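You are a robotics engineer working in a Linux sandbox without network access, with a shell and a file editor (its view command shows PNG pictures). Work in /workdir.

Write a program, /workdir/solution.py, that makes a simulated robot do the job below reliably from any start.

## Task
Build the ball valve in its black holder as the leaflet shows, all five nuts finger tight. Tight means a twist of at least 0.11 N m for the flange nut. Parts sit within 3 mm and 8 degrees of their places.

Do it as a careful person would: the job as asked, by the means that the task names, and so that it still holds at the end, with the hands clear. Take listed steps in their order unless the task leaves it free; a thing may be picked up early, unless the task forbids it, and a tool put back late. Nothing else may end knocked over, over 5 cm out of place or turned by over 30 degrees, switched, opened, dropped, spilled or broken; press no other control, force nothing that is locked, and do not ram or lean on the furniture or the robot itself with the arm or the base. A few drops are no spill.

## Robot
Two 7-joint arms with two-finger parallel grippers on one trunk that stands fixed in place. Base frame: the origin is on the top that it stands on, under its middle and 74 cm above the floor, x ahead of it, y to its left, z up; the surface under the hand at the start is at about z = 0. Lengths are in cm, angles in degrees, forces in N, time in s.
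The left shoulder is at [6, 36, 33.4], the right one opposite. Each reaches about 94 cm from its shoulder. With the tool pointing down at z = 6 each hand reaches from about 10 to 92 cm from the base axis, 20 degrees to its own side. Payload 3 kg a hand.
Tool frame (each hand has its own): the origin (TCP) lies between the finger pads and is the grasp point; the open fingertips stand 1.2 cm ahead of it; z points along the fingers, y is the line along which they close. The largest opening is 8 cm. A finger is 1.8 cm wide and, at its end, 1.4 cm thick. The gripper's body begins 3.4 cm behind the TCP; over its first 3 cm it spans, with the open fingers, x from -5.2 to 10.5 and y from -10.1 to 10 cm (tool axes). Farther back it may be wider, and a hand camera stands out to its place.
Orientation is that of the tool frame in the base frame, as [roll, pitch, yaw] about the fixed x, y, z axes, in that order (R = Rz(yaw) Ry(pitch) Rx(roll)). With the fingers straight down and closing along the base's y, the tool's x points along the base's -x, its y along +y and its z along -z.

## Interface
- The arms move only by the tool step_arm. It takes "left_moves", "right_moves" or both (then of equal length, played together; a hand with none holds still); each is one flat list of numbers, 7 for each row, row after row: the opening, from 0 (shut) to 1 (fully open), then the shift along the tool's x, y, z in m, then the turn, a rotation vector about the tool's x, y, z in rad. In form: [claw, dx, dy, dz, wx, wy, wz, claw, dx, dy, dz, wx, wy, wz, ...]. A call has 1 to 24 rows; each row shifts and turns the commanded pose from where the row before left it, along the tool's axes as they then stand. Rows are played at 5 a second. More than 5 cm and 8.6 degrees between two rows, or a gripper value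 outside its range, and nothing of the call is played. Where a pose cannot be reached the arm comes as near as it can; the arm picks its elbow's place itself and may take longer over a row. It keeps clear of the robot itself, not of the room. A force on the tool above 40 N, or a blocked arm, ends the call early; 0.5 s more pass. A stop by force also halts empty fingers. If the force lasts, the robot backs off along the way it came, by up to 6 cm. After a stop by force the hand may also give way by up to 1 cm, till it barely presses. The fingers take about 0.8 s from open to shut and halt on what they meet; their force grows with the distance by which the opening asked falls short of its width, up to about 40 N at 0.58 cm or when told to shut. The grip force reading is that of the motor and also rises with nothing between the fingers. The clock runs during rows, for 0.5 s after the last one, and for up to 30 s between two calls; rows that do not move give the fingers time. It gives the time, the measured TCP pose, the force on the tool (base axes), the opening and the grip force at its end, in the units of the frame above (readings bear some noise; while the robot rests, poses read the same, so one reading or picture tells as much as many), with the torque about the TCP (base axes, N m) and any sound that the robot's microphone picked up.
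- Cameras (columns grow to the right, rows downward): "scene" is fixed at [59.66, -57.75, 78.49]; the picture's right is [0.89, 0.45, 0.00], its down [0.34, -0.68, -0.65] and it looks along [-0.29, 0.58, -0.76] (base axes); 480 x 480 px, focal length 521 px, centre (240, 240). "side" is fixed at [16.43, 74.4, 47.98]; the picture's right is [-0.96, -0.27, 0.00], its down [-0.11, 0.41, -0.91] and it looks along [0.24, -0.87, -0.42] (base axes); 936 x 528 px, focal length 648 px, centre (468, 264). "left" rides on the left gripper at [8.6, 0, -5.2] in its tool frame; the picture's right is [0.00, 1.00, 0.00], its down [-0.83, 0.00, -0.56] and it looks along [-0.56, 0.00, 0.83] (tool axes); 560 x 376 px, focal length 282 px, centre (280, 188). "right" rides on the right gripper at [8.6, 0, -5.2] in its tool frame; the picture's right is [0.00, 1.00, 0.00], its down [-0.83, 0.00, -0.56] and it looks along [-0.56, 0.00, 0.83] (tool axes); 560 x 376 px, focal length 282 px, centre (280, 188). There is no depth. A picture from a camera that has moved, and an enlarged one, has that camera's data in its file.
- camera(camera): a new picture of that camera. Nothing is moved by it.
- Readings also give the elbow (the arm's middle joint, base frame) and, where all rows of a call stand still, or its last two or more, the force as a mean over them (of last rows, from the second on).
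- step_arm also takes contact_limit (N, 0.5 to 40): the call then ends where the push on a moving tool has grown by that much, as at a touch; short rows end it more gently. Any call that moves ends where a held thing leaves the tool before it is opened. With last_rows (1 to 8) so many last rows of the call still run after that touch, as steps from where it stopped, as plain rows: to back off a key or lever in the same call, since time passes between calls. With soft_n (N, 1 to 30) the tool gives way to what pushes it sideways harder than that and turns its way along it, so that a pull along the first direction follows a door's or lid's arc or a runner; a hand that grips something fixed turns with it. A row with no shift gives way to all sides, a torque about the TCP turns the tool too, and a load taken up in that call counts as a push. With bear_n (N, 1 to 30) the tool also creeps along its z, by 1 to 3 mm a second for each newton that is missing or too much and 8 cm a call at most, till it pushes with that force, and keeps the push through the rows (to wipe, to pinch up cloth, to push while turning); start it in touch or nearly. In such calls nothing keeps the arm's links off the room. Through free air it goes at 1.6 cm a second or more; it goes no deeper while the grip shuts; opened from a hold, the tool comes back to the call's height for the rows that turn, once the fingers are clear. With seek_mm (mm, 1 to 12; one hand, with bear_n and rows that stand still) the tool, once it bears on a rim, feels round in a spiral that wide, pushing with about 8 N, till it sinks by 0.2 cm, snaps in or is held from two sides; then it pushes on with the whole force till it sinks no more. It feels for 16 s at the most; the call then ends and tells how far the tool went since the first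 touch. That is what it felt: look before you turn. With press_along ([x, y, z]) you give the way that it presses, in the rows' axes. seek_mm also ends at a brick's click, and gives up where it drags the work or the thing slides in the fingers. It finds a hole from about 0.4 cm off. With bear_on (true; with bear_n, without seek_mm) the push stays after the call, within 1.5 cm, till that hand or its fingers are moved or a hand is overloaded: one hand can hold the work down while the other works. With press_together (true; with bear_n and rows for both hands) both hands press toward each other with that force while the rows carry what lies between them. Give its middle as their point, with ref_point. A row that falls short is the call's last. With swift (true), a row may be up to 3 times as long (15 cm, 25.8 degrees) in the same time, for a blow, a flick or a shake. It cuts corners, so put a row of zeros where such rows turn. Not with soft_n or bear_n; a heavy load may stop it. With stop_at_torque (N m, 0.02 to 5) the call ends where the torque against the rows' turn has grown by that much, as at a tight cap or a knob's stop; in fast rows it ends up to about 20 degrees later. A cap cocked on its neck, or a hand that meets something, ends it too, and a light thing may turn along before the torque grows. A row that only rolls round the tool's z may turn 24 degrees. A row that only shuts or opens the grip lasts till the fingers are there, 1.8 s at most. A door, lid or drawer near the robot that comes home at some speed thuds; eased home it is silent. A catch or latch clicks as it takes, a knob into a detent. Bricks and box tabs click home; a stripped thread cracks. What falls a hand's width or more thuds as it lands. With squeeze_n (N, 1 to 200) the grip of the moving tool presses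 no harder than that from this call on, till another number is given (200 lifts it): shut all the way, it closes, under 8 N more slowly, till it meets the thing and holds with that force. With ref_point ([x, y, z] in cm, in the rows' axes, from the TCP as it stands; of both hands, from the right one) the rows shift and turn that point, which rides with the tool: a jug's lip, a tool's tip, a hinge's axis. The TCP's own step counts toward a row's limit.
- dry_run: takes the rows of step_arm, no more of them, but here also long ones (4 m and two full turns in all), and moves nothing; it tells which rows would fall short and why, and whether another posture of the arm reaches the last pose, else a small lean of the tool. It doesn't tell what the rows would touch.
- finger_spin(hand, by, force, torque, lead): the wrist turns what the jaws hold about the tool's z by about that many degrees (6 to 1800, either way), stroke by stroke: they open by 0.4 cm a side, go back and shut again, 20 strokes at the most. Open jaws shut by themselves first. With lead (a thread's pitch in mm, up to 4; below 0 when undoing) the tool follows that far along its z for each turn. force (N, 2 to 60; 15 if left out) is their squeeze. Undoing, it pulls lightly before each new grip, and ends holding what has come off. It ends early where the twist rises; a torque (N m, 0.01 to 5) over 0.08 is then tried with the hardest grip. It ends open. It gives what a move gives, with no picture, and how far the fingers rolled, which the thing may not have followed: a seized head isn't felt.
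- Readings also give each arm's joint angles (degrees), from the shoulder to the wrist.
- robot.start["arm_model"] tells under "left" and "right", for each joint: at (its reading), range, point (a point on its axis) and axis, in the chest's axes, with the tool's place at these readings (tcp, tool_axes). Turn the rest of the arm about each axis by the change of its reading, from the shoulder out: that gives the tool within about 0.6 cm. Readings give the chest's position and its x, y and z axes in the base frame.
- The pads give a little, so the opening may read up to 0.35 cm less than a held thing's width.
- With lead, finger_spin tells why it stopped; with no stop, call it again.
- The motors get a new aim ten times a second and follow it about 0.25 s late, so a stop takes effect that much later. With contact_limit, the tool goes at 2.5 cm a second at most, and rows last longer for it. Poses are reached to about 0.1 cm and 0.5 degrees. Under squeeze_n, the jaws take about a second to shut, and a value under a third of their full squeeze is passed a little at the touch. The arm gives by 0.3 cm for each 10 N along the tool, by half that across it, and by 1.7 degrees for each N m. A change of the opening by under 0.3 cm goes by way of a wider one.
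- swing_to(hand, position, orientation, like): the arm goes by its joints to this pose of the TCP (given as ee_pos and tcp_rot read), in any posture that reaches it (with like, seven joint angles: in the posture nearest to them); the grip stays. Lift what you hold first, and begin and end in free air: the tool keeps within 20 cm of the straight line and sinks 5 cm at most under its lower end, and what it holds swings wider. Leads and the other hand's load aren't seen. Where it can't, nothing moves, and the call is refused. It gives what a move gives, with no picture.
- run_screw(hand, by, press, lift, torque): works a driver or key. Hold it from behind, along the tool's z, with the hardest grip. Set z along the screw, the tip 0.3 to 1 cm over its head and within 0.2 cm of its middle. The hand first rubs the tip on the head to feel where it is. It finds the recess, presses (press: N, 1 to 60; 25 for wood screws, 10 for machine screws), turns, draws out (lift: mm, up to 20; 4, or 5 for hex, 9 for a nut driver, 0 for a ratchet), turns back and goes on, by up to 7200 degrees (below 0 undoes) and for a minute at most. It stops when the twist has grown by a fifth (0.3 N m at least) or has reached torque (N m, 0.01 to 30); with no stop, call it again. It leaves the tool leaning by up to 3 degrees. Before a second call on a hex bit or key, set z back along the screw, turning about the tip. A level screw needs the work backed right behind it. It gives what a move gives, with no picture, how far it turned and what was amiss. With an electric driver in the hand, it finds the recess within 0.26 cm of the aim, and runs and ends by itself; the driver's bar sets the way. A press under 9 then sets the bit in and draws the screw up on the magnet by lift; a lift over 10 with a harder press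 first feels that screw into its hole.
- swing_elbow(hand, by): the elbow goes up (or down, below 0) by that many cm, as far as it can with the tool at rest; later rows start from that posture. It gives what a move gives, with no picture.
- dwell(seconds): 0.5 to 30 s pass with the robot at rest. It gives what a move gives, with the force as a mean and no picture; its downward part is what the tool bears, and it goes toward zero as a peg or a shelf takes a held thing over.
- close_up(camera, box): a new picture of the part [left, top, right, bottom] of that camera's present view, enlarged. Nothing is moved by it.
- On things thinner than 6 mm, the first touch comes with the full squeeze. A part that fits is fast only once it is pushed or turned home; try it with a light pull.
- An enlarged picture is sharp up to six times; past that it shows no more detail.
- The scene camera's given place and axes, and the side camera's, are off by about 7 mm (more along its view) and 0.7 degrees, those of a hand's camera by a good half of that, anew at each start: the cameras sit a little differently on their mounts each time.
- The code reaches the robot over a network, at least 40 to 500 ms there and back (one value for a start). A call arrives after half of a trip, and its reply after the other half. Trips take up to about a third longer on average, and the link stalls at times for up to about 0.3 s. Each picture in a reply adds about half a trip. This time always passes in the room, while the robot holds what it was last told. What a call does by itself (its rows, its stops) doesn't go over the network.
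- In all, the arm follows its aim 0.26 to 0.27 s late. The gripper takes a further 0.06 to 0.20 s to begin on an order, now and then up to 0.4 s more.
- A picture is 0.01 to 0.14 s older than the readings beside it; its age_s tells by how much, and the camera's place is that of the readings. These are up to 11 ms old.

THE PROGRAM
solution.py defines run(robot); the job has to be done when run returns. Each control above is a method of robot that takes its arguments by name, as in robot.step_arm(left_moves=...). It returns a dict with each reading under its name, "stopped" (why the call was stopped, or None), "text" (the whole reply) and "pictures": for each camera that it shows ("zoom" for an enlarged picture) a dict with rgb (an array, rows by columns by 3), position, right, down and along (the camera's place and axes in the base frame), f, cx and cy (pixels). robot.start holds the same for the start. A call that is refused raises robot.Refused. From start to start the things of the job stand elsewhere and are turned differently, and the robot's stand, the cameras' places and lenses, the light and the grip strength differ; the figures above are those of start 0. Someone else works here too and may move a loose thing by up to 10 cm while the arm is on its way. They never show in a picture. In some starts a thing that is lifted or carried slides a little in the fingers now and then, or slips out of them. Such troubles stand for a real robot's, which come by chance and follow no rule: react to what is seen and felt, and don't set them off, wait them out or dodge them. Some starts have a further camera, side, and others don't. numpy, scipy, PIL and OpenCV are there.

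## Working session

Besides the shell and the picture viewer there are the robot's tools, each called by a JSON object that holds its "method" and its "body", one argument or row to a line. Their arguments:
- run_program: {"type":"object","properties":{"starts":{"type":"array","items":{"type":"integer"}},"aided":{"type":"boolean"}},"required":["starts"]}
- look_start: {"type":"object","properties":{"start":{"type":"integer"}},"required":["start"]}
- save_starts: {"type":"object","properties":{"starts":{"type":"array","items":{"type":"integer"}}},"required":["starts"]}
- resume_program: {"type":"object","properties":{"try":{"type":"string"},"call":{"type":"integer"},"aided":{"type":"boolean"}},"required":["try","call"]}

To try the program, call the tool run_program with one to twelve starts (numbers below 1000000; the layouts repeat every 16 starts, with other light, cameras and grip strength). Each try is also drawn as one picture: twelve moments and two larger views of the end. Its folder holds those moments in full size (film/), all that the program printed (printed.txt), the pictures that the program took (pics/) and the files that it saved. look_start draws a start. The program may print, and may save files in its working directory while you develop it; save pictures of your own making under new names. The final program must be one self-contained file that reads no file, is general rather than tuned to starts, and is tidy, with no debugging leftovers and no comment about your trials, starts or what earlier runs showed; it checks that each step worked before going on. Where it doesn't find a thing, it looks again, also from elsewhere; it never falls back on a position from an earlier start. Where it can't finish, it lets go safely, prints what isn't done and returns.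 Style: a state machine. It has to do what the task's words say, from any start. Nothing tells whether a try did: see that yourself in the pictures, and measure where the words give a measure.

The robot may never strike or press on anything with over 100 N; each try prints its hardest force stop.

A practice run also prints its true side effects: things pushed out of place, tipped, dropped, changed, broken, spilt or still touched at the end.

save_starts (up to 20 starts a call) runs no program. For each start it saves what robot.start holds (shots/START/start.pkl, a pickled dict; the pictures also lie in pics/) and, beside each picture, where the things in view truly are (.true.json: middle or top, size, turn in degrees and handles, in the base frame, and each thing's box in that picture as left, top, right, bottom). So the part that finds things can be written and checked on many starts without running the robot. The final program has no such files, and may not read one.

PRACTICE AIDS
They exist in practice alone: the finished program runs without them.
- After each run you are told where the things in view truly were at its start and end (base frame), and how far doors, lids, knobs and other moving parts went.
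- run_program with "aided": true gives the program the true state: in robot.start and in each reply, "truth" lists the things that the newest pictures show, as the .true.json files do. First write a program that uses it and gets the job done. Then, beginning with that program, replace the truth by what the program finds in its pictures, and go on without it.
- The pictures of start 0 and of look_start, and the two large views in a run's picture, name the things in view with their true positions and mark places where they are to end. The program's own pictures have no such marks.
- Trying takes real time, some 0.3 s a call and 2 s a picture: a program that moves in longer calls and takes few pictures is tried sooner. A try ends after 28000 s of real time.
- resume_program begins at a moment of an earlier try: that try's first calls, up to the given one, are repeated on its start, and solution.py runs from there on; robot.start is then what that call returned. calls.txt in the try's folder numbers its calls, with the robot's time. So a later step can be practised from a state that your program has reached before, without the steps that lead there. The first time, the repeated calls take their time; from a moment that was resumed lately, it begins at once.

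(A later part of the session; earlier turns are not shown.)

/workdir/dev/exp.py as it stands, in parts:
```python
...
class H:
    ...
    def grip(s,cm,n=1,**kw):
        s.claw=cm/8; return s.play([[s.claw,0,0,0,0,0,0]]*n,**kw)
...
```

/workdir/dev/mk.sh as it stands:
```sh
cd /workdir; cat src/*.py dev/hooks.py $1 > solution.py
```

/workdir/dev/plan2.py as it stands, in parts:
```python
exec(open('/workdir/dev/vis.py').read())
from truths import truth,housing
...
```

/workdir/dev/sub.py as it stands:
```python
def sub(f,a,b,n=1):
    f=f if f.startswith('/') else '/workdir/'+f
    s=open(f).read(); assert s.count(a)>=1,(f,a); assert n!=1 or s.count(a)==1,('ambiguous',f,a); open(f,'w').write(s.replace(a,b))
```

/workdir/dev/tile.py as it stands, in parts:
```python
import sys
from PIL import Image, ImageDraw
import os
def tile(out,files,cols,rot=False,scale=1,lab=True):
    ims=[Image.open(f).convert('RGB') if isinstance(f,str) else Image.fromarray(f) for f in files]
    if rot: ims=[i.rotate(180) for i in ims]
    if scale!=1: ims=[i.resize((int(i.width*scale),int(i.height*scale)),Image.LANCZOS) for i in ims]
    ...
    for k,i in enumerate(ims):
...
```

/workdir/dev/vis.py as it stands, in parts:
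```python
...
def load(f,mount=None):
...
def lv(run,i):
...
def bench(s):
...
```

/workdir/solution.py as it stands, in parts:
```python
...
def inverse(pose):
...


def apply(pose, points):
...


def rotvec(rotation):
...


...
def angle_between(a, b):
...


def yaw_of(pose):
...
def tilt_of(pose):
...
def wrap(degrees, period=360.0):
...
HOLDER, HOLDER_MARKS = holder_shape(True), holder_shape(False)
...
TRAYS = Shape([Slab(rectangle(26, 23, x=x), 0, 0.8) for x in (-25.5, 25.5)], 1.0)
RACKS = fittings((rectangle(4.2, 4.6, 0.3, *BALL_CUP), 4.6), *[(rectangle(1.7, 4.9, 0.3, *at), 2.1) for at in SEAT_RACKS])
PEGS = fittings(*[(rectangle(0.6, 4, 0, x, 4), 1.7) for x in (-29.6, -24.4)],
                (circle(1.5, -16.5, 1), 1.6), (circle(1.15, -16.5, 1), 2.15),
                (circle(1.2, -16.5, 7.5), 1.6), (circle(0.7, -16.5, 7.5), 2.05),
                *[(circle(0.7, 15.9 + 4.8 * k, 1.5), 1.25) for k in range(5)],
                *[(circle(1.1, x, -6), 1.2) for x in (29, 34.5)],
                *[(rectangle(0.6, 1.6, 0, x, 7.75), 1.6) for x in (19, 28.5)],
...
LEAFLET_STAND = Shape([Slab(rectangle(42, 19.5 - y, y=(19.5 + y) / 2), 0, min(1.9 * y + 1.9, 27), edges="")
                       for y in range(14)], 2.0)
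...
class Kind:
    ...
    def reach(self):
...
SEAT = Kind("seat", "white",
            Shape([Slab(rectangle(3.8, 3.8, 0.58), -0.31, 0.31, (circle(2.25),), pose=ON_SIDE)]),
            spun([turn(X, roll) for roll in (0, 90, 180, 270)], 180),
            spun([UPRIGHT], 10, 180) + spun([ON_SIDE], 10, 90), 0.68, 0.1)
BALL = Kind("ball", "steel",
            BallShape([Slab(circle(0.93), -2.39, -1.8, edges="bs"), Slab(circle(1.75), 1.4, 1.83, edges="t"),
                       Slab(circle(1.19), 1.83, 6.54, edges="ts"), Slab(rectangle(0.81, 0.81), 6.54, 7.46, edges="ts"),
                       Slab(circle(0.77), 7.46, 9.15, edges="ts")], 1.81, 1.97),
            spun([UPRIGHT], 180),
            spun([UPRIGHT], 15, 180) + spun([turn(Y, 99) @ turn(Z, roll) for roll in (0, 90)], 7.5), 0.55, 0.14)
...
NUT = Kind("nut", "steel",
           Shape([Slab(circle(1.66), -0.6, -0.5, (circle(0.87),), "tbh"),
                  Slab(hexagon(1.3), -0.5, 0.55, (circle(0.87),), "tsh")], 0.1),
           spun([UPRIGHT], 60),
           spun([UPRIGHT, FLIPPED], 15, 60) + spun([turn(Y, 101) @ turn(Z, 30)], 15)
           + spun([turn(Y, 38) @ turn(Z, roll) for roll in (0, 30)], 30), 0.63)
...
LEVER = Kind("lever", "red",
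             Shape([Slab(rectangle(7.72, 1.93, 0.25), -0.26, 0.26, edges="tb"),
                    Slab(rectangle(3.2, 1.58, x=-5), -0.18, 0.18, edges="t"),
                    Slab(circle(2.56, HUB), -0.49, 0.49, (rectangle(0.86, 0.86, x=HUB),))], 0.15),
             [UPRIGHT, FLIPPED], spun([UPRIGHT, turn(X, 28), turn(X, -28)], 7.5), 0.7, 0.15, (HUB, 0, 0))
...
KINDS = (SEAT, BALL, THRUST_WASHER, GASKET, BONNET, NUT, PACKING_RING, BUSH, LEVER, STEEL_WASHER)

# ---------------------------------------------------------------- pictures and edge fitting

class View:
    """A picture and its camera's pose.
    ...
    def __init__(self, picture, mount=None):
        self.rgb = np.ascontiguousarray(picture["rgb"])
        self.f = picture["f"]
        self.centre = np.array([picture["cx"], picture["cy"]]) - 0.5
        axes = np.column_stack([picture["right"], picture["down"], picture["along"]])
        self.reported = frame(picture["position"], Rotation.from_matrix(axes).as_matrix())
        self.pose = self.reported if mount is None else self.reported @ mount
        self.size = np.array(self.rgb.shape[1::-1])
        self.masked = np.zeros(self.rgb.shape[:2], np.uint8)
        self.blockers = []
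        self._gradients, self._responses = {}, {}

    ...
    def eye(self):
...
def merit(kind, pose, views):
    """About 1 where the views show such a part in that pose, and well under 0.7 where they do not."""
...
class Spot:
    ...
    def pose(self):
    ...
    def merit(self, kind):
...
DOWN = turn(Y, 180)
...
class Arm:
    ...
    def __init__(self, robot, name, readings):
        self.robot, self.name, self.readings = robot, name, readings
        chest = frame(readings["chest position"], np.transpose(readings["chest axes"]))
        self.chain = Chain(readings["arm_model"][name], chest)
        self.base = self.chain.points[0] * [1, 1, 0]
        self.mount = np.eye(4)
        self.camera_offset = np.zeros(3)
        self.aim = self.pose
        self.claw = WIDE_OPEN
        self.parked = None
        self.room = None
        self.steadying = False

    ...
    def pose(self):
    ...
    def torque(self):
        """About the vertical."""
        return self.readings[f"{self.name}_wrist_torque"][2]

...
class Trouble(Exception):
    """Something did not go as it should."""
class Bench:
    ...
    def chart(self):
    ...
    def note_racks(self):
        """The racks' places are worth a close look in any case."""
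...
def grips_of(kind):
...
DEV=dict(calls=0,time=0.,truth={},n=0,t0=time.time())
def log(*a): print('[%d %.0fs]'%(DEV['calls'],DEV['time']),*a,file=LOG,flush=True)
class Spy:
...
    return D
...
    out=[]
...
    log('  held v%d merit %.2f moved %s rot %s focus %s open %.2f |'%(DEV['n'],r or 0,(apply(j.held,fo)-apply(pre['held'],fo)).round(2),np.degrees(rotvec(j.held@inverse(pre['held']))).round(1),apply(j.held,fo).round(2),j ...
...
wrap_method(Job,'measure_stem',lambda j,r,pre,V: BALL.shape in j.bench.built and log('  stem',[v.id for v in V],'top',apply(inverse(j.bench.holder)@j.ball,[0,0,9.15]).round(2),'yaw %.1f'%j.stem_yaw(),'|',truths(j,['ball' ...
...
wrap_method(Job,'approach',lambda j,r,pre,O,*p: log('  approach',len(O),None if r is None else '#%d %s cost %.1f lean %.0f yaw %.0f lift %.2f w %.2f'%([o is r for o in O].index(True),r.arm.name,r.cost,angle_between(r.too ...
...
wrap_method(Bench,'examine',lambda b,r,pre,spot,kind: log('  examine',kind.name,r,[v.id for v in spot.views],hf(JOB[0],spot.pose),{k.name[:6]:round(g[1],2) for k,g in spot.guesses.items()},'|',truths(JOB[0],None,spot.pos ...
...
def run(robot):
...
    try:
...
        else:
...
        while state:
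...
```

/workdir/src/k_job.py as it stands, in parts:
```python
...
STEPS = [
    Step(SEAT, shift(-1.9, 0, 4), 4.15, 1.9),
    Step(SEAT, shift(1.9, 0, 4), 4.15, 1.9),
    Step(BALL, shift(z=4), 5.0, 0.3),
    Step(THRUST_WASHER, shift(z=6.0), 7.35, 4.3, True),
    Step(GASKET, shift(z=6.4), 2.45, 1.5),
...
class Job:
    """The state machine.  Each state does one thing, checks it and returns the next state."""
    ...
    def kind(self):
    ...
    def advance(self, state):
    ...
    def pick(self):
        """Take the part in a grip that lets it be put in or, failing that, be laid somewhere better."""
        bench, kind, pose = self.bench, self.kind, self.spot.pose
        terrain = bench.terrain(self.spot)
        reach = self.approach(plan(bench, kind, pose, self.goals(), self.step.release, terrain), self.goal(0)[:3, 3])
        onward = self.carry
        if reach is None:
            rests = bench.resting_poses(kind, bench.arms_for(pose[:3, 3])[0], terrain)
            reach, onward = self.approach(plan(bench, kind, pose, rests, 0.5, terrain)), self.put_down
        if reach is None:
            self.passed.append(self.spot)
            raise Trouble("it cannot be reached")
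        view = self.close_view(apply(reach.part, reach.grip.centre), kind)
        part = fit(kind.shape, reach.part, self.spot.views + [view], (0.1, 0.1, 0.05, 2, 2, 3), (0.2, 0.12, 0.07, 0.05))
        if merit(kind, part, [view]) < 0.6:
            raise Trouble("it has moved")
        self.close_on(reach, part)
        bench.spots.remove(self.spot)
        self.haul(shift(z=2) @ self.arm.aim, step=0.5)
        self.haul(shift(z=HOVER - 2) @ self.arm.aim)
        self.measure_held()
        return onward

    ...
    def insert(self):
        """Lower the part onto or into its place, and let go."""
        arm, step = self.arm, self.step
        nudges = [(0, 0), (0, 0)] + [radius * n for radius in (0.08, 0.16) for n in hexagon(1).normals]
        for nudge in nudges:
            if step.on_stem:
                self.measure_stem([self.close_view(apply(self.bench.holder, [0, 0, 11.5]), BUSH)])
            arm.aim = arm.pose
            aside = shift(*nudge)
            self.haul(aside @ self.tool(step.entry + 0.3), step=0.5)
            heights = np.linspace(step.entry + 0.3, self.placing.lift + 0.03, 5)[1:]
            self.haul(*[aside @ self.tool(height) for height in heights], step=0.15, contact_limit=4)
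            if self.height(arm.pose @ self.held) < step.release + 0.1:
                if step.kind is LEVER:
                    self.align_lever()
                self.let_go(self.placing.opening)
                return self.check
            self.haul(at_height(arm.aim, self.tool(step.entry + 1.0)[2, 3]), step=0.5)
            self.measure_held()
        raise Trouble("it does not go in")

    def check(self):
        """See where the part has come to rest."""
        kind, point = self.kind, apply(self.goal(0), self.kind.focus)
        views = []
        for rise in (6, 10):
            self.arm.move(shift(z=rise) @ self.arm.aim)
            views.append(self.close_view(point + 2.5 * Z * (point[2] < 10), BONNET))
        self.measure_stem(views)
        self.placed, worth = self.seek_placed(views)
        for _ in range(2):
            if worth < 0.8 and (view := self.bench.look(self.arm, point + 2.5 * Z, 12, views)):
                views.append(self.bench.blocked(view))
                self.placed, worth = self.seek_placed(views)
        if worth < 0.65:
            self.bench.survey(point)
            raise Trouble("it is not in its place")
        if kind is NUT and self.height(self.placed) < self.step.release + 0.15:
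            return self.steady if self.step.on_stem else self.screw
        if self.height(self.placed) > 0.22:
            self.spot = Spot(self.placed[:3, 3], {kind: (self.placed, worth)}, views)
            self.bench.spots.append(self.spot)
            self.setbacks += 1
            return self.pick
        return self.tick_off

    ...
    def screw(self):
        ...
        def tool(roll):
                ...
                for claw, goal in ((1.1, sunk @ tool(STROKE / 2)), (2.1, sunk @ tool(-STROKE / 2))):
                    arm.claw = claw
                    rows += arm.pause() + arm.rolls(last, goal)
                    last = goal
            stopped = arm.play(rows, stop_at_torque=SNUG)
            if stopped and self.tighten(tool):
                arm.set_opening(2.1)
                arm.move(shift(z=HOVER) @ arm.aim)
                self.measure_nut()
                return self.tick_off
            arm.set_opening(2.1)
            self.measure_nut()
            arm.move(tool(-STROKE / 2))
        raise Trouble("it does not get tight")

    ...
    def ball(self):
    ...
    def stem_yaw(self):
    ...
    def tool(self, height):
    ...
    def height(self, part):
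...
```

```bash
cd /workdir && cat > dev/e4.py <<'E'
# ---- job hooks
import io, os
NAMES={'valve seat':'seat','valve ball':'ball','bonnet gasket':'gasket','valve bonnet':'bonnet','flange nut':'nut','valve lever':'lever'}
def ids(robot):
    D={'robot':robot}
    for i,K in enumerate(KINDS):
        D['k%d'%i]=K; D['s%d'%i]=K.shape
    for i,S in enumerate(STEPS): D['step%d'%i]=S
    for n in 'HOLDER HOLDER_MARKS RACKS PEGS TRAYS LEAFLET_STAND'.split(): D[n]=globals()[n]
    return D
def save_ck(job,state,robot):
    R={id(v):k for k,v in ids(robot).items()}
    class P(pickle.Pickler):
        def persistent_id(s,o):
            if id(o) in R: return R[id(o)]
            if isinstance(o,Terrain): return 'none'
            if isinstance(o,type) and o.__name__ in globals() and globals()[o.__name__] is o: return 'cls:'+o.__name__
        def reducer_override(s,o):
            if type(o).__name__ in globals() and globals()[type(o).__name__] is type(o) and hasattr(o,'__dict__'):
                d=dict(o.__dict__)
                if isinstance(o,View): d['_gradients']={}; d['_responses']={}
                return object.__new__,(type(o),),d
            return NotImplemented
    rd=job.bench.arms[0].readings; rd.pop('pictures',None)
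    with open('ck%04d_%s.pkl'%(DEV['calls'],state),'wb') as f: P(f).dump((job,state,DEV['calls'],DEV['n']))
def load_ck(path,robot):
    D=ids(robot)
    class U(pickle.Unpickler):
        def persistent_load(s,k): return None if k=='none' else globals()[k[4:]] if k.startswith('cls:') else D[k]
    job,state,DEV['calls'],DEV['n']=U(open(path,'rb')).load()
    job.bench.chart()
    return job,state
def hf(job,T):
    L=inverse(job.bench.holder)@T; return '%s yaw %.1f tilt %.1f'%(L[:3,3].round(2),yaw_of(L),tilt_of(L))
def truths(job,names=None,near=None,r=8):
    out=[]
    for t in DEV.get('now') or []:
        n=NAMES.get(t['name'],t['name']); c=np.array(t['centre'])
        if (names is None or n in names) and np.linalg.norm((c-near)[:2])<r and 'housing' not in n and 'leaflet' not in n:
            out.append('%s %s y%d t%d'%(n[:6],apply(inverse(job.bench.holder),c).round(1),wrap(t['yaw']-yaw_of(job.bench.holder)),t['tilt']))
    return '; '.join(out)
def wrap_method(cls,name,after):
    f=getattr(cls,name)
    def g(self,*a,**k):
        pre=dict(self.__dict__); r=f(self,*a,**k); after(self,r,pre,*a,**k); return r
    g.__name__=name; setattr(cls,name,g)
JOB=[None]
def _held(j,r,pre):
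    d=inverse(pre['held'])@j.held; fo=j.kind.focus
    log('  held v%d merit %.2f moved %s rot %s focus %s open %.2f |'%(DEV['n'],r or 0,(apply(j.held,fo)-apply(pre['held'],fo)).round(2),np.degrees(rotvec(j.held@inverse(pre['held']))).round(1),apply(j.held,fo).round(2),j.arm.opening),'truth',[apply(inverse(j.arm.pose),t['centre']).round(1) for t in DEV.get('now') or [] if NAMES.get(t['name'],t['name'])==j.kind.name and np.linalg.norm(t['centre']-j.arm.pose[:3,3])<6])
wrap_method(Job,'measure_held',_held)
wrap_method(Job,'measure_stem',lambda j,r,pre,V: BALL.shape in j.bench.built and log('  stem',[v.id for v in V],'top',apply(inverse(j.bench.holder)@j.ball,[0,0,9.15]).round(2),'yaw %.1f'%j.stem_yaw(),'|',truths(j,['ball'],j.ball[:3,3])))
wrap_method(Job,'seek_placed',lambda j,r,pre,V: log('  placed',[v.id for v in V],hf(j,r[0]),'h %.2f merit %.2f'%(j.height(r[0]),r[1]),'|',truths(j,[j.kind.name],r[0][:3,3],5 if j.kind is LEVER else 1.8)))
wrap_method(Job,'measure_nut',lambda j,r,pre: log('  nut v%d'%DEV['n'],hf(j,j.placed),'h %.2f merit %.2f'%(j.height(j.placed),r),'|',truths(j,['nut'],j.placed[:3,3],1.5)))
wrap_method(Job,'approach',lambda j,r,pre,O,*p: log('  approach',len(O),None if r is None else '#%d %s cost %.1f lean %.0f yaw %.0f lift %.2f w %.2f'%([o is r for o in O].index(True),r.arm.name,r.cost,angle_between(r.tool[:3,2],-Z),yaw_of(r.tool@DOWN),r.lift,r.grip.width)))
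wrap_method(Job,'close_on',lambda j,r,pre,reach,part: log('  gripped %.2f'%j.arm.opening,'refit',(part[:3,3]-reach.part[:3,3]).round(2),'F',j.arm.readings[j.arm.name+'_contact_force']))
def _haul(j,r,pre,*P,**k):
    if 'contact_limit' in k: log('  down',r and r[:30],'h %.2f'%j.height(j.arm.pose@j.held),'err',(j.arm.pose[:3,3]-P[-1][:3,3]).round(2),'F',j.arm.readings[j.arm.name+'_contact_force'],'T',j.arm.readings[j.arm.name+'_wrist_torque'])
wrap_method(Job,'haul',_haul)
wrap_method(Bench,'examine',lambda b,r,pre,spot,kind: log('  examine',kind.name,r,[v.id for v in spot.views],hf(JOB[0],spot.pose),{k.name[:6]:round(g[1],2) for k,g in spot.guesses.items()},'|',truths(JOB[0],None,spot.pose[:3,3],2.6 if kind is LEVER else 1.5)))
wrap_method(Bench,'survey',lambda b,r,pre,*a: log('  survey',a,' '.join('%s%.2f(%.0f,%.0f)'%(s.kind.name[:4],s.merit(s.kind),*apply(inverse(b.holder),s.point)[:2]) for s in b.spots if s.kind)))
_Trouble_init=Trouble.__init__
def _t(self,*a): log('  TROUBLE',*a); _Trouble_init(self,*a)
Trouble.__init__=_t
STOP=None
def run(robot):
    spy=Spy(robot); state='survey'
    try:
        if 'arm_model' in robot.start and not os.path.exists('/workdir/dev/resume_%s'%robot.start.get('time')): job=Job(spy)
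        else:
            job,state=load_ck(open('/workdir/dev/resume.txt').read().strip(),spy)
            job.bench.arms[0].readings.update({k:v for k,v in robot.start.items() if k!='pictures'})
        JOB[0]=job; state=getattr(job,state)
        while state:
            log(state.__name__.upper(),job.kind.name if job.todo else '','cpu %.0f real %.0f'%(time.process_time(),time.time()-DEV['t0']))
            if state.__name__ not in ('tick_off','recover'): save_ck(job,state.__name__,spy)
            if STOP and STOP(job,state): break
            state=job.advance(state)
        print('left:',len(job.todo),'sim %.0f cpu %.0f'%(DEV['time'],time.process_time()))
    except Exception: log(traceback.format_exc()); print(traceback.format_exc()[-300:])
E
sh dev/mk.sh dev/e4.py; python3 -c "
import ast;ast.parse(open('/workdir/solution.py').read())"
cat > dev/t_ck.py <<'E'
import os; os.chdir('/tmp')
exec(open('/workdir/solution.py').read())
class R0:
    Refused=Exception
    def __init__(s,n): s.start=pickle.load(open(f'/workdir/shots/{n}/start.pkl','rb'))
r=Spy(R0(0)); j=Job(r); j.grip=grips_of(NUT)[0]; j.bench.holder=np.eye(4); j.bench.note_racks(); j.bench.spots[0].views=[View(r.start['pictures']['left'])]
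save_ck(j,'find',r); j2,st=load_ck('/tmp/ck0000_find.pkl',r); print(st,j2.kind is SEAT,j2.bench.spots[0].kind.name,os.path.getsize('/tmp/ck0000_find.pkl'),j2.bench.arms[0].robot is r)
E
python3 dev/t_ck.py
```

```text
find True seat 3659753 True
```

{"method": "run_program", "body": {
  "starts": [0,4,8],
  "aided": true
}}

```text
start 0: the program ran to its end; ended at 596 s after 474 calls; force stops 0; side effects: bv seat0 is still touched; picture: runs/015_start0/film.png
truly, at the start (base frame, cm): valve seat middle [29.5, 17.5, 2.7], turned -90.0 degrees; valve seat middle [29.5, 24.0, 2.7], turned -90.0 degrees; valve ball middle [22.2, 5.1, 5.8], turned 38.0 degrees; thrust washer middle [37.0, 17.5, 1.8], turned -90.0 degrees; bonnet gasket middle [41.9, 25.3, 1.5], turned -91.0 degrees; valve bonnet middle [9.1, -20.8, 1.6], turned -77.0 degrees; packing ring middle [45.0, 2.1, 0.4], turned -151.0 degrees; gland bush middle [16.8, -23.5, 0.6], turned -166.0 degrees; valve lever middle [36.1, -20.2, 1.6], turned -101.0 degrees; steel washer middle [43.5, 17.5, 1.7], turned -90.0 degrees; flange nut middle [18.3, -0.9, 0.6], turned -80.0 degrees; flange nut middle [35.0, -9.3, 0.6], turned 123.0 degrees; flange nut middle [62.0, -22.3, 0.6], turned -164.0 degrees; flange nut middle [44.1, -5.6, 0.6], turned -36.0 degrees; flange nut middle [39.2, -35.1, 1.4], turned -19.0 degrees; leaflet middle [62.1, 5.6, 13.3], turned -96.0 degrees
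truly, at the end (base frame, cm): valve seat middle [36.4, 2.8, 8.9], turned -90.0 degrees; valve seat middle [29.5, 24.0, 2.7], turned -90.0 degrees; valve ball middle [22.2, 5.1, 5.8], turned 38.0 degrees; thrust washer middle [37.0, 17.5, 1.8], turned -90.0 degrees; bonnet gasket middle [41.9, 25.3, 1.5], turned -91.0 degrees; valve bonnet middle [9.1, -20.8, 1.6], turned -77.0 degrees; packing ring middle [45.0, 2.1, 0.4], turned -151.0 degrees; gland bush middle [16.8, -23.5, 0.6], turned -166.0 degrees; valve lever middle [36.1, -20.2, 1.6], turned -101.0 degrees; steel washer middle [43.5, 17.5, 1.7], turned -90.0 degrees; flange nut middle [18.3, -0.9, 0.6], turned -80.0 degrees; flange nut middle [35.0, -9.3, 0.6], turned 123.0 degrees; flange nut middle [62.0, -22.3, 0.6], turned -164.0 degrees; flange nut middle [44.1, -5.6, 0.6], turned -36.0 degrees; flange nut middle [39.2, -35.1, 1.4], turned -19.0 degrees; ball valve housing middle [36.0, 1.0, 5.0], turned -90.0 degrees
seat: it does not go in
seat: it does not go in
seat: it does not go in
seat: it does not go in
seat: it does not go in
Not done: seat, seat, ball, thrust washer, gasket, bonnet, nut, nut, nut, nut, packing ring, gland bush, lever, steel washer, nut
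left: 15 sim 596 cpu 70

start 4: the program ran to its end; ended at 678 s after 530 calls; force stops 0; side effects: bv seat1 is still touched; picture: runs/015_start4/film.png
truly, at the start (base frame, cm): valve seat middle [29.5, 22.5, 2.7], turned -90.0 degrees; valve seat middle [29.5, 29.0, 2.7], turned -90.0 degrees; valve ball middle [41.1, 41.5, 6.6], turned 108.0 degrees; thrust washer middle [37.0, 22.5, 1.8], turned -90.0 degrees; bonnet gasket middle [40.1, 33.0, 1.8], turned -95.0 degrees; valve bonnet middle [42.9, -30.8, 2.4], turned 116.0 degrees; packing ring middle [48.9, 4.8, 0.4], turned 179.0 degrees; gland bush middle [22.0, -36.7, 0.6], turned 74.0 degrees; valve lever middle [40.3, -17.0, 1.3], turned -87.0 degrees; steel washer middle [43.5, 22.5, 1.7], turned -90.0 degrees; flange nut middle [23.4, 2.6, 0.6], turned 48.0 degrees; flange nut middle [21.6, -5.5, 0.6], turned 35.0 degrees; flange nut middle [28.8, -20.5, 1.4], turned 44.0 degrees; flange nut middle [46.0, -9.3, 1.4], turned -167.0 degrees; flange nut middle [11.7, -17.9, 0.6], turned -72.0 degrees; leaflet middle [63.5, 12.3, 13.3], turned -87.0 degrees
truly, at the end (base frame, cm): valve seat middle [36.1, 7.9, 4.0], turned -90.0 degrees; valve seat middle [36.4, 4.0, 8.9], turned -90.0 degrees; valve ball middle [41.1, 41.5, 6.6], turned 108.0 degrees; thrust washer middle [37.0, 22.5, 1.8], turned -90.0 degrees; bonnet gasket middle [40.1, 33.0, 1.8], turned -95.0 degrees; valve bonnet middle [42.9, -30.8, 2.4], turned 116.0 degrees; packing ring middle [48.9, 4.8, 0.4], turned 179.0 degrees; gland bush middle [22.0, -36.7, 0.6], turned 74.0 degrees; valve lever middle [40.3, -17.0, 1.3], turned -87.0 degrees; steel washer middle [43.5, 22.5, 1.7], turned -90.0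 degrees; flange nut middle [23.4, 2.6, 0.6], turned 48.0 degrees; flange nut middle [21.6, -5.5, 0.6], turned 35.0 degrees; flange nut middle [28.8, -20.5, 1.4], turned 44.0 degrees; flange nut middle [46.0, -9.3, 1.4], turned -167.0 degrees; flange nut middle [11.7, -17.9, 0.6], turned -72.0 degrees; ball valve housing middle [36.0, 6.0, 5.0], turned -90.0 degrees
seat: it does not go in
seat: it does not go in
seat: it has moved
seat: it does not go in
seat: it has moved
seat: it does not go in
seat: it does not go in
Not done: seat, ball, thrust washer, gasket, bonnet, nut, nut, nut, nut, packing ring, gland bush, lever, steel washer, nut
left: 14 sim 678 cpu 74

start 8: the program ran to its end; ended at 2330 s after 1179 calls; force stops 0; side effects: none; picture: runs/015_start8/film.png
truly, at the start (base frame, cm): valve seat middle [29.5, 17.5, 2.7], turned -90.0 degrees; valve seat middle [29.5, 24.0, 2.7], turned -90.0 degrees; valve ball middle [15.3, 13.8, 5.8], turned -77.0 degrees; thrust washer middle [37.0, 17.5, 1.8], turned -90.0 degrees; bonnet gasket middle [40.1, 27.4, 1.8], turned -53.0 degrees; valve bonnet middle [7.6, -17.6, 1.6], turned -115.0 degrees; packing ring middle [53.7, -15.7, 0.4], turned -102.0 degrees; gland bush middle [40.5, -21.6, 1.4], turned 151.0 degrees; valve lever middle [34.3, -26.0, 1.3], turned -103.0 degrees; steel washer middle [42.0, 18.6, 0.9], turned -117.0 degrees; flange nut middle [44.3, 11.4, 0.6], turned 142.0 degrees; flange nut middle [32.7, -37.4, 1.4], turned -126.0 degrees; flange nut middle [16.6, -1.5, 0.6], turned -107.0 degrees; flange nut middle [28.7, -25.4, 1.4], turned -132.0 degrees; flange nut middle [34.3, -15.9, 1.4], turned 102.0 degrees; leaflet middle [60.2, 12.3, 13.3], turned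 -96.0 degrees
truly, at the end (base frame, cm): valve seat middle [36.0, 3.0, 4.0], turned 90.0 degrees; valve seat middle [36.0, -0.9, 4.0], turned 90.0 degrees; valve ball middle [36.1, 1.0, 7.4], turned -90.0 degrees; thrust washer middle [36.0, 1.0, 6.0], turned -79.0 degrees; bonnet gasket middle [40.1, 27.4, 1.8], turned -53.0 degrees; valve bonnet middle [7.6, -17.6, 1.6], turned -115.0 degrees; packing ring middle [53.7, -15.7, 0.4], turned -102.0 degrees; gland bush middle [40.5, -21.6, 1.4], turned 151.0 degrees; valve lever middle [34.3, -26.0, 1.3], turned -103.0 degrees; steel washer middle [42.0, 18.6, 0.9], turned -117.0 degrees; flange nut middle [44.3, 11.4, 0.6], turned 142.0 degrees; flange nut middle [32.7, -37.4, 1.4], turned -126.0 degrees; flange nut middle [16.6, -1.5, 0.6], turned -107.0 degrees; flange nut middle [28.7, -25.4, 1.4], turned -132.0 degrees; flange nut middle [34.3, -15.9, 1.4], turned 102.0 degrees; leaflet middle [60.2, 12.3, 13.3], turned -96.0 degrees
seat: it does not go in
seat: it does not go in
seat: it slipped out
seat: it has moved
ball: it has moved
ball: it does not go in
thrust washer: it is not in its place
thrust washer: no thrust washer is to be seen
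thrust washer: no thrust washer is to be seen
thrust washer: no thrust washer is to be seen
thrust washer: no thrust washer is to be seen
thrust washer: no thrust washer is to be seen
thrust washer: no thrust washer is to be seen
thrust washer: no thrust washer is to be seen
thrust washer: no thrust washer is to be seen
Not done: thrust washer, gasket, bonnet, nut, nut, nut, nut, packing ring, gland bush, lever, steel washer, nut
left: 12 sim 2329 cpu 674
```

```bash
cd /workdir && head -60 runs/015_start0/log.txt | cut -c1-260
```

```text
[0 0s] SURVEY seat cpu 0 real 0
[82 123s]   survey () seat0.80(-16,-6) seat0.80(-23,-6) gask1.13(-27,6) leve1.15(24,-0) bonn0.84(23,-27) pack1.05(-1,9) glan0.99(25,-19) nut0.95(10,-1) ball1.28(-4,-14) nut1.04(2,-18) nut1.07(36,3) nut1.01(7,8) thru0.77(-17,1) stee0.86(-16,7) nut1.01(23,26) nu
[86 156s]   examine ball True [32, 33] [ -4.05 -13.82   2.39] yaw -106.8 tilt 0.0 {'ball': 1.03} | ball [ -4.1 -13.8   5.8] y128 t0
[86 156s] FIND seat cpu 61 real 210
[90 166s]   examine seat True [34, 35] [-16.5   -6.49   2.65] yaw -179.2 tilt 0.0 {'seat': 1.12} | seat [-16.5  -6.5   2.7] y0 t0
[90 166s] PICK seat cpu 62 real 220
[96 181s]   approach 6 #0 right cost 1.4 lean 0 yaw 1 lift 0.00 w 0.62
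[100 186s]   gripped 0.63 refit [ 0.   -0.01 -0.04] F [0.0, 0.3, -0.2]
[103 189s]   held v37 merit 0.77 moved [ 0.08  0.03 -0.15] rot [ 0.1  2.3 -0. ] focus [0.15 0.03 1.88] open 0.63 | truth [array([0.1, 0. , 1.9])]
[103 189s] CARRY seat cpu 62 real 248
[106 193s]   held v38 merit 0.76 moved [ 0.09 -0.06 -0.08] rot [ 0.   2.4 -0.2] focus [ 0.24 -0.03  1.8 ] open 0.63 | truth [array([ 0.1, -0. ,  1.9])]
[106 193s] INSERT seat cpu 62 real 259
[108 196s]    ! step_arm ['touch']
[108 196s]   down stopped in row 6 (right hand): h 4.05 err [ 0.11 -0.1   2.32] F [0.2, 0.1, 0.9] T [0.0, 0.0, -0.03]
[110 197s]   held v39 merit 0.74 moved [-0.02  0.04 -0.04] rot [-0.1 -0.6  0.1] focus [0.22 0.01 1.76] open 0.63 | truth [array([0.1, 0. , 2. ])]
[112 200s]    ! step_arm ['touch']
[112 200s]   down stopped in row 6 (right hand): h 3.95 err [-0.08  0.04  2.22] F [-1.2, -0.6, 0.5] T [-0.01, 0.0, 0.01]
[114 202s]   held v40 merit 0.73 moved [ 0.04 -0.04 -0.05] rot [0.2 1.2 0.1] focus [ 0.26 -0.03  1.71] open 0.63 | truth [array([0.1, 0. , 1.9])]
[116 204s]    ! step_arm ['touch']
[116 204s]   down stopped in row 4 (right hand): h 4.22 err [ 0.1  -0.03  2.49] F [0.0, -0.5, -0.2] T [0.0, -0.02, -0.02]
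[118 205s]   held v41 merit 0.76 moved [0.01 0.02 0.01] rot [-0.   0.3 -0.1] focus [ 0.28 -0.    1.72] open 0.63 | truth [array([ 0. , -0. ,  1.9])]
[120 208s]    ! step_arm ['touch']
[120 208s]   down stopped in row 5 (right hand): h 4.10 err [ 0.03 -0.03  2.37] F [-0.5, -0.3, 0.6] T [0.0, 0.01, 0.02]
[122 209s]   held v42 merit 0.72 moved [ 0.    0.   -0.03] rot [-0.1 -0.1 -0. ] focus [ 0.28 -0.    1.69] open 0.63 | truth [array([ 0.1, -0. ,  1.9])]
[124 211s]    ! step_arm ['touch']
[124 211s]   down stopped in row 2 (right hand): h 4.44 err [-0.02  0.02  2.71] F [0.2, 0.1, 0.9] T [-0.03, 0.02, -0.01]
[126 212s]   held v43 merit 0.74 moved [-0.    0.02  0.01] rot [ 0.1 -0.3 -0. ] focus [0.28 0.02 1.7 ] open 0.63 | truth [array([ 0.1, -0. ,  1.9])]
[128 215s]    ! step_arm ['touch']
[128 215s]   down stopped in row 5 (right hand): h 4.11 err [0.05 0.   2.38] F [-0.2, -0.4, 1.9] T [-0.02, -0.02, -0.01]
[130 216s]   held v44 merit 0.72 moved [ 0.03 -0.01  0.02] rot [-0.1  1.2 -0.1] focus [0.3  0.01 1.72] open 0.63 | truth [array([ 0.1, -0. ,  1.9])]
[132 219s]    ! step_arm ['touch']
[132 219s]   down stopped in row 4 (right hand): h 4.08 err [0.01 0.07 2.35] F [0.5, 0.4, -0.5] T [-0.02, -0.03, 0.01]
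[134 220s]   held v45 merit 0.72 moved [-0.   -0.03 -0.  ] rot [ 0.   0.2 -0. ] focus [ 0.3  -0.02  1.71] open 0.63 | truth [array([ 0.1, -0. ,  1.9])]
[136 223s]    ! step_arm ['touch']
[136 223s]   down stopped in row 5 (right hand): h 4.15 err [-0.03  0.06  2.42] F [-0.9, 0.1, 0.7] T [0.02, 0.04, 0.01]
[138 224s]   held v46 merit 0.71 moved [ 0.01  0.01 -0.01] rot [-0.   0.1  0. ] focus [ 0.31 -0.    1.7 ] open 0.63 | truth [array([0.1, 0. , 1.9])]
[140 227s]    ! step_arm ['touch']
[140 227s]   down stopped in row 4 (right hand): h 4.19 err [ 0.01 -0.05  2.46] F [0.2, 0.1, 1.4] T [-0.05, -0.01, 0.0]
[142 228s]   held v47 merit 0.73 moved [-0.02 -0.   -0.02] rot [ 0.1 -0.6 -0. ] focus [ 0.29 -0.    1.68] open 0.63 | truth [array([0.1, 0. , 1.9])]
[144 230s]    ! step_arm ['touch']
[144 230s]   down stopped in row 3 (right hand): h 4.50 err [-0.05 -0.02  2.77] F [-0.1, -0.9, 1.1] T [-0.02, -0.02, 0.01]
[146 231s]   held v48 merit 0.70 moved [0.02 0.02 0.01] rot [-0.   0.4  0.1] focus [0.31 0.02 1.69] open 0.63 | truth [array([0.1, 0.1, 1.9])]
[148 233s]    ! step_arm ['touch']
[148 233s]   down stopped in row 3 (right hand): h 4.38 err [-0.01  0.    2.65] F [-0.6, -0.2, -0.7] T [-0.03, 0.01, 0.0]
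[150 234s]   held v49 merit 0.73 moved [ 0.01 -0.02  0.03] rot [ 0.   0.1 -0.1] focus [ 0.32 -0.    1.72] open 0.63 | truth [array([ 0.1, -0. ,  1.9])]
[152 237s]    ! step_arm ['touch']
[152 237s]   down stopped in row 5 (right hand): h 3.95 err [-0.02  0.08  2.22] F [-0.4, 0.4, 0.0] T [-0.01, -0.05, -0.02]
[154 238s]   held v50 merit 0.72 moved [-0.04 -0.02  0.  ] rot [ 0.1 -1.  -0.1] focus [ 0.28 -0.02  1.72] open 0.63 | truth [array([ 0.1, -0. ,  1.9])]
[156 241s]    ! step_arm ['touch']
[156 241s]   down stopped in row 4 (right hand): h 4.07 err [0.01 0.02 2.34] F [0.4, -1.4, 0.2] T [-0.01, -0.04, 0.01]
[158 242s]   held v51 merit 0.74 moved [ 0.04  0.03 -0.03] rot [-0.   1.   0.1] focus [0.32 0.01 1.69] open 0.63 | truth [array([ 0.1, -0. ,  1.9])]
[160 245s]    ! step_arm ['touch']
[160 245s]   down stopped in row 4 (right hand): h 4.21 err [0.02 0.01 2.48] F [-0.3, -0.2, 0.1] T [0.0, -0.02, 0.01]
[162 246s]   held v52 merit 0.71 moved [0. 0. 0.] rot [-0.1 -0.5  0. ] focus [0.32 0.01 1.69] open 0.63 | truth [array([0.1, 0.1, 2. ])]
[162 246s]   TROUBLE it does not go in
[162 246s] RECOVER seat cpu 63 real 384
[162 246s] PUT_DOWN seat cpu 63 real 384
[165 254s]    ! step_arm ['touch']
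[165 254s]   down stopped in row 8 (right hand): h -1.77 err [-0.16 -0.06  0.3 ] F [1.0, -1.2, -0.1] T [0.0, -0.03, 0.01]
[166 255s] FIND seat cpu 63 real 402
```

```bash
cd /workdir && cat > dev/lg.sh <<'E'
#!/bin/sh
# condensed log: lg.sh RUN [from] [to]
grep -v "step_arm \['touch'\]" /workdir/runs/$1/log.txt | sed -n "${2:-1},${3:-\$}p" | sed 's/stopped in row \([0-9]*\) ([a-z]* hand):/row\1/; s/array(//g; s/  */ /g; s/\[ /[/g; s/ \]/]/g' | cut -c1-${W:-210}
E
chmod +x dev/lg.sh; dev/lg.sh 015_start8 | grep -v "^.* down row" | awk '!/held/ || c++%4==0' | head -90
```

```text
[0 0s] SURVEY seat cpu 0 real 0
[81 119s] survey () seat0.80(-17,-6) seat0.80(-23,-6) gask1.16(-27,3) leve1.30(29,-2) bonn0.88(19,-28) pack1.14(17,18) glan1.02(23,4) nut1.11(38,-3) nut1.16(2,-20) nut1.06(17,-2) nut1.15(-10,8) thru0.82(-16,1) 
[87 162s] REFUSED swing_to right [-0.1 16.6 33.] it found no way there; nothing moved
[93 171s] examine ball True [30, 31] [-12.73 -20.72 2.39] yaw -166.9 tilt 0.0 {'ball': 1.33} | ball [-12.8 -20.7 5.8] y13 t0
[93 171s] FIND seat cpu 58 real 225
[99 183s] examine seat True [32, 33] [-16.51 -6.55 2.59] yaw -180.0 tilt 0.5 {'seat': 1.03} | seat [-16.5 -6.5 2.7] y0 t0
[99 183s] PICK seat cpu 59 real 238
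[102 188s] approach 6 #0 right cost 1.0 lean 1 yaw -180 lift 0.00 w 0.62
[106 193s] gripped 0.61 refit [-0. 0. -0.02] F [-0.6, -2.0, 0.5]
[109 195s] held v35 merit 1.23 moved [0.03 -0.04 -0.11] rot [0.2 0.2 0.3] focus [-0.14 -0.04 1.87] open 0.61 | truth [[-0.1, 0. , 1.9])]
[109 195s] CARRY seat cpu 59 real 257
[115 208s] INSERT seat cpu 59 real 297
[127 220s] held v39 merit 0.77 moved [-0. -0.03 -0.01] rot [0.5 0.1 -0.6] focus [0.04 -0.06 1.65] open 0.61 | truth [[-0.2, -0. , 1.9])]
[143 235s] held v43 merit 0.74 moved [0.02 -0.02 0.01] rot [-0. 0.7 -0.] focus [0.12 -0.06 1.6] open 0.61 | truth [[-0.1, -0. , 1.9])]
[159 250s] held v47 merit 1.25 moved [-0.03 0.01 -0.03] rot [0.1 -0.3 -0.] focus [0.13 -0.03 1.57] open 0.61 | truth [[-0.1, -0. , 1.8])]
[171 261s] TROUBLE it does not go in
[171 261s] RECOVER seat cpu 60 real 432
[171 261s] PUT_DOWN seat cpu 60 real 432
[175 270s] FIND seat cpu 60 real 453
[181 278s] examine seat True [51, 52] [35.57 17.78 1.9] yaw 99.1 tilt 0.0 {'seat': 1.05} | seat [35.5 17.8 1.9] y99 t0
[181 278s] PICK seat cpu 61 real 462
[184 284s] approach 6 #0 right cost 0.8 lean 0 yaw -81 lift 0.00 w 0.62
[188 288s] gripped 0.63 refit [0.01 0.02 -0.] F [0.9, 0.4, -0.4]
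[191 291s] held v54 merit 1.31 moved [0.04 -0.03 -0.04] rot [0.4 0.9 0.2] focus [-0.05 -0.03 2.23] open 0.63 | truth [[-0.1, 0. , 2.3])]
[191 291s] CARRY seat cpu 61 real 479
[194 296s] INSERT seat cpu 61 real 490
[206 308s] held v58 merit 0.82 moved [0.03 0. -0.01] rot [0.5 0.8 -0.3] focus [0.14 -0.04 2.03] open 0.63 | truth [[-0.1, -0. , 2.3])]
[222 325s] held v62 merit 1.31 moved [0.03 -0.01 0.01] rot [-0. 0.6 0.1] focus [0.17 -0.06 2.01] open 0.63 | truth [[-0. , -0. , 2.2])]
[238 340s] held v66 merit 1.37 moved [0.05 -0. 0.03] rot [0.1 1.1 -0.1] focus [0.21 -0.07 2.03] open 0.63 | truth [[0. , -0.1, 2.3])]
[250 353s] TROUBLE it does not go in
[250 353s] RECOVER seat cpu 62 real 607
[250 353s] PUT_DOWN seat cpu 62 real 607
[254 362s] FIND seat cpu 62 real 617
[259 368s] examine seat True [70, 71] [35.53 17.56 1.88] yaw 99.3 tilt 0.0 {'seat': 1.05} | seat [35.5 17.6 1.9] y100 t0
[259 368s] PICK seat cpu 62 real 622
[262 374s] approach 6 #0 right cost 0.8 lean 0 yaw -81 lift 0.00 w 0.62
[266 378s] gripped 0.65 refit [-0. -0. -0.01] F [0.4, -0.3, 0.5]
[269 380s] held v73 merit 1.34 moved [0.08 -0.04 -0.06] rot [0.6 2.4 0.] focus [0.2 -0.04 2.07] open 0.65 | truth [[0.2, -0. , 2.1])]
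[269 380s] CARRY seat cpu 63 real 632
[279 394s] survey ([51.3 , -19.82, 14.66]),) seat0.80(-23,-6) gask1.16(-27,3) bonn0.88(19,-28) nut1.11(38,-3) nut1.16(2,-20) nut1.15(-10,8) nut1.25(26,-7) ball1.33(-13,-21) leve1.18(29,-2) pack1.04(17,18) nut1.
[279 394s] TROUBLE it slipped out
[279 394s] RECOVER seat cpu 83 real 662
[279 394s] FIND seat cpu 83 real 662
[283 417s] examine seat True [77, 78] [23.74 18.74 0.39] yaw -111.9 tilt 91.0 {'seat': 1.05} | seat [23.7 18.8 0.3] y21 t90
[283 417s] PICK seat cpu 86 real 676
[283 417s] approach 0 None
[286 426s] approach 6 #0 right cost 3.5 lean 23 yaw -47 lift 0.53 w 3.80
[290 431s] gripped 3.72 refit [0.02 0.01 -0.04] F [-1.2, -0.4, 0.1]
[293 434s] PUT_DOWN seat cpu 86 real 688
[296 442s] down None h -1.80 err [-0.05 -0.05 0.08] F [0.0, 0.6, -0.4] T [0.01, -0.01, 0.04]
[297 443s] FIND seat cpu 86 real 695
[302 450s] examine seat True [81, 82] [35.14 17.26 2.03] yaw -151.0 tilt 1.9 {'seat': 1.14} | seat [35.1 17.4 2.2] y-149 t179
[302 450s] PICK seat cpu 87 real 700
[305 455s] approach 6 #0 right cost 0.9 lean 2 yaw 29 lift 0.00 w 0.62
[306 455s] TROUBLE it has moved
[306 455s] RECOVER seat cpu 87 real 704
[306 455s] FIND seat cpu 87 real 704
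[311 463s] examine seat True [84, 85] [35.18 17.34 1.9] yaw -149.8 tilt 0.0 {'seat': 1.04} | seat [35.1 17.4 2.2] y-149 t179
[311 463s] PICK seat cpu 88 real 710
[314 469s] approach 6 #0 right cost 0.9 lean 0 yaw 30 lift 0.00 w 0.62
[318 474s] gripped 0.62 refit [0.01 0.01 0.02] F [0.6, -0.3, -0.5]
[321 476s] CARRY seat cpu 88 real 720
[324 481s] held v88 merit 1.33 moved [0.06 0.02 -0.04] rot [0. 1.5 0.] focus [0.23 -0.04 1.99] open 0.62 | truth [[0.1, -0. , 2.1])]
[324 481s] INSERT seat cpu 88 real 726
[340 498s] held v92 merit 1.36 moved [-0.02 -0. -0.01] rot [0.1 -1.1 0.1] focus [0.22 -0.06 1.95] open 0.62 | truth [[0.1, -0. , 2.1])]
[346 507s] down None h 1.60 err [-0.07 0.04 0.01] F [-0.1, 0.4, 0.5] T [0.04, 0.0, -0.01]
[347 509s] CHECK seat cpu 88 real 773
[351 511s] placed [94, 95] [-1.91 -0.07 4.91] yaw 0.1 tilt 1.0 h 0.91 merit 0.75 | seat [-1.9 0. 4.] y-179 t180
[354 517s] placed [94, 95, 96] [-1.94 0. 3.95] yaw -0.6 tilt 1.4 h -0.05 merit 1.04 | seat [-1.9 0. 4.] y-179 t180
[354 517s] TICK_OFF seat cpu 89 real 782
[354 517s] FIND seat cpu 89 real 782
[358 521s] examine seat False [97, 98] [38.01 11.03 1.2] yaw 90.0 tilt 0.0 {'seat': 0.33, 'nut': 0.62, 'packin': 0.55} | 
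[364 530s] survey ([47.01, -37.03, 1.2]),) seat0.80(-23,-6) gask1.16(-27,3) bonn0.88(19,-28) nut1.16(2,-20) nut1.15(-10,8) nut1.25(26,-7) ball1.33(-13,-21) pack1.04(17,18) nut1.13(17,-2) leve1.17(29,-2) nut1.07
[370 554s] examine seat True [102, 103, 104] [-22.99 -6.45 2.68] yaw 179.9 tilt 0.0 {'seat': 0.95} | seat [-23. -6.5 2.7] y0 t0
[370 554s] PICK seat cpu 105 real 830
[377 568s] approach 6 #1 right cost 1.3 lean 0 yaw 180 lift 0.00 w 0.62
[381 574s] gripped 0.63 refit [0.01 0.02 -0.03] F [0.3, 0.2, 0.5]
[384 576s] CARRY seat cpu 105 real 851
[390 588s] INSERT seat cpu 105 real 871
[392 594s] down None h 1.74 err [-0.02 0.05 0.1] F [-0.6, -0.8, -0.3] T [-0.02, 0.03, 0.01]
[393 596s] CHECK seat cpu 105 real 882
[397 599s] placed [108, 109] [1.83 -0.09 4.04] yaw -1.0 tilt 0.3 h 0.04 merit 0.63 | seat [1.9 0. 4.] y-179 t0
[400 605s] placed [108, 109, 110] [1.88 -0. 3.92] yaw 1.4 tilt 1.6 h -0.08 merit 1.00 | seat [1.9 0. 4.] y-179 t0
[400 605s] TICK_OFF seat cpu 106 real 891
[400 605s] FIND ball cpu 106 real 891
[406 614s] examine ball True [111, 112] [-12.54 -20.66 2.72] yaw -133.4 tilt 0.4 {'ball': 1.02} | ball [-12.8 -20.7 5.8] y13 t0
[406 614s] PICK ball cpu 107 real 902
[409 620s] approach 6 #0 right cost 0.2 lean 0 yaw 137 lift 0.00 w 0.81
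[410 620s] TROUBLE it has moved
[410 620s] RECOVER ball cpu 108 real 907
```

```bash
cd /workdir && dev/lg.sh 015_start8 | awk -F'[][ ]' '$2>=410 && $2<=520' | awk '!/held|down row/ || c++%5==0' | head -40; cat > dev/show.py <<'E'
exec(open('/workdir/dev/vis.py').read())
# show.py RUN cols scale ids...
run=sys.argv[1]; cols=int(sys.argv[2]); k=float(sys.argv[3]); ims=[]
for i in sys.argv[4:]:
    v=lv(run,int(i)); im=cv2.resize(v.rgb[::-1,::-1],None,fx=k,fy=k,interpolation=cv2.INTER_AREA); cv2.putText(im,i,(4,14),0,.5,(255,255,0),1); ims.append(im)
tile('v/a.png',ims,cols)
E
python3 dev/show.py 015_start8 3 .8 35 36 39 94 95 96 111 112 113
```

```text
[410 620s] TROUBLE it has moved
[410 620s] RECOVER ball cpu 108 real 907
[410 620s] FIND ball cpu 108 real 907
[416 628s] examine ball True [114, 115] [-12.75 -20.72 2.4] yaw -167.1 tilt 0.0 {'ball': 1.34} | ball [-12.8 -20.7 5.8] y13 t0
[416 628s] PICK ball cpu 109 real 915
[419 633s] approach 6 #0 right cost 0.2 lean 0 yaw 103 lift 0.00 w 0.81
[423 638s] gripped 0.80 refit [-0.01 -0.01 0.] F [0.3, -0.4, 2.4]
[426 640s] held v117 merit 0.75 moved [-0.12 -0.02 -0.01] rot [0. -1.1 0.] focus [-0.1 -0.02 7.87] open 0.74 | truth [[0.1, -0. , 5.6])]
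[426 640s] CARRY ball cpu 110 real 927
[429 645s] INSERT ball cpu 110 real 933
[439 667s] held v120 merit 0.78 moved [-0. 0.03 0.01] rot [-0.3 0.1 -0.1] focus [-0.11 -0.01 7.95] open 0.74 | truth [[-0.2, 0. , 5.7])]
[452 698s] down row6 h 1.05 err [0.07 -0.08 1.02] F [0.4, -0.5, -1.7] T [0.0, 0.05, -0.01]
[464 725s] held v125 merit 0.75 moved [-0.07 0. 0.01] rot [0. -0.6 -0.2] focus [0.02 -0.01 8.11] open 0.74 | truth [[0. , -0. , 5.7])]
[477 757s] down row8 h 0.99 err [0.01 -0. 0.96] F [0.1, 0.1, -0.4] T [0.0, -0.01, 0.0]
[489 783s] held v130 merit 0.87 moved [-0.01 -0.03 -0.02] rot [-0. 0. -0.1] focus [0.02 -0.03 8.07] open 0.74 | truth [[-0. , -0. , 5.7])]
[499 805s] TROUBLE it does not go in
[499 805s] RECOVER ball cpu 111 real 1111
[499 805s] PUT_DOWN ball cpu 111 real 1111
[502 812s] down row6 h -0.55 err [0.06 0.04 1.03] F [-0.3, -0.1, -1.4] T [0.02, -0.01, 0.05]
[503 813s] FIND ball cpu 111 real 1117
[508 819s] examine ball True [133, 134] [35.03 22.86 2.4] yaw 108.9 tilt 0.0 {'ball': 1.28} | ball [35. 22.9 5.8] y-70 t0
[508 819s] PICK ball cpu 112 real 1123
[511 825s] approach 6 #0 right cost 0.3 lean 0 yaw 19 lift 0.00 w 0.81
[515 830s] gripped 0.78 refit [-0.01 0.03 0.02] F [-0.2, 0.0, 1.6]
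[518 832s] CARRY ball cpu 113 real 1132
```

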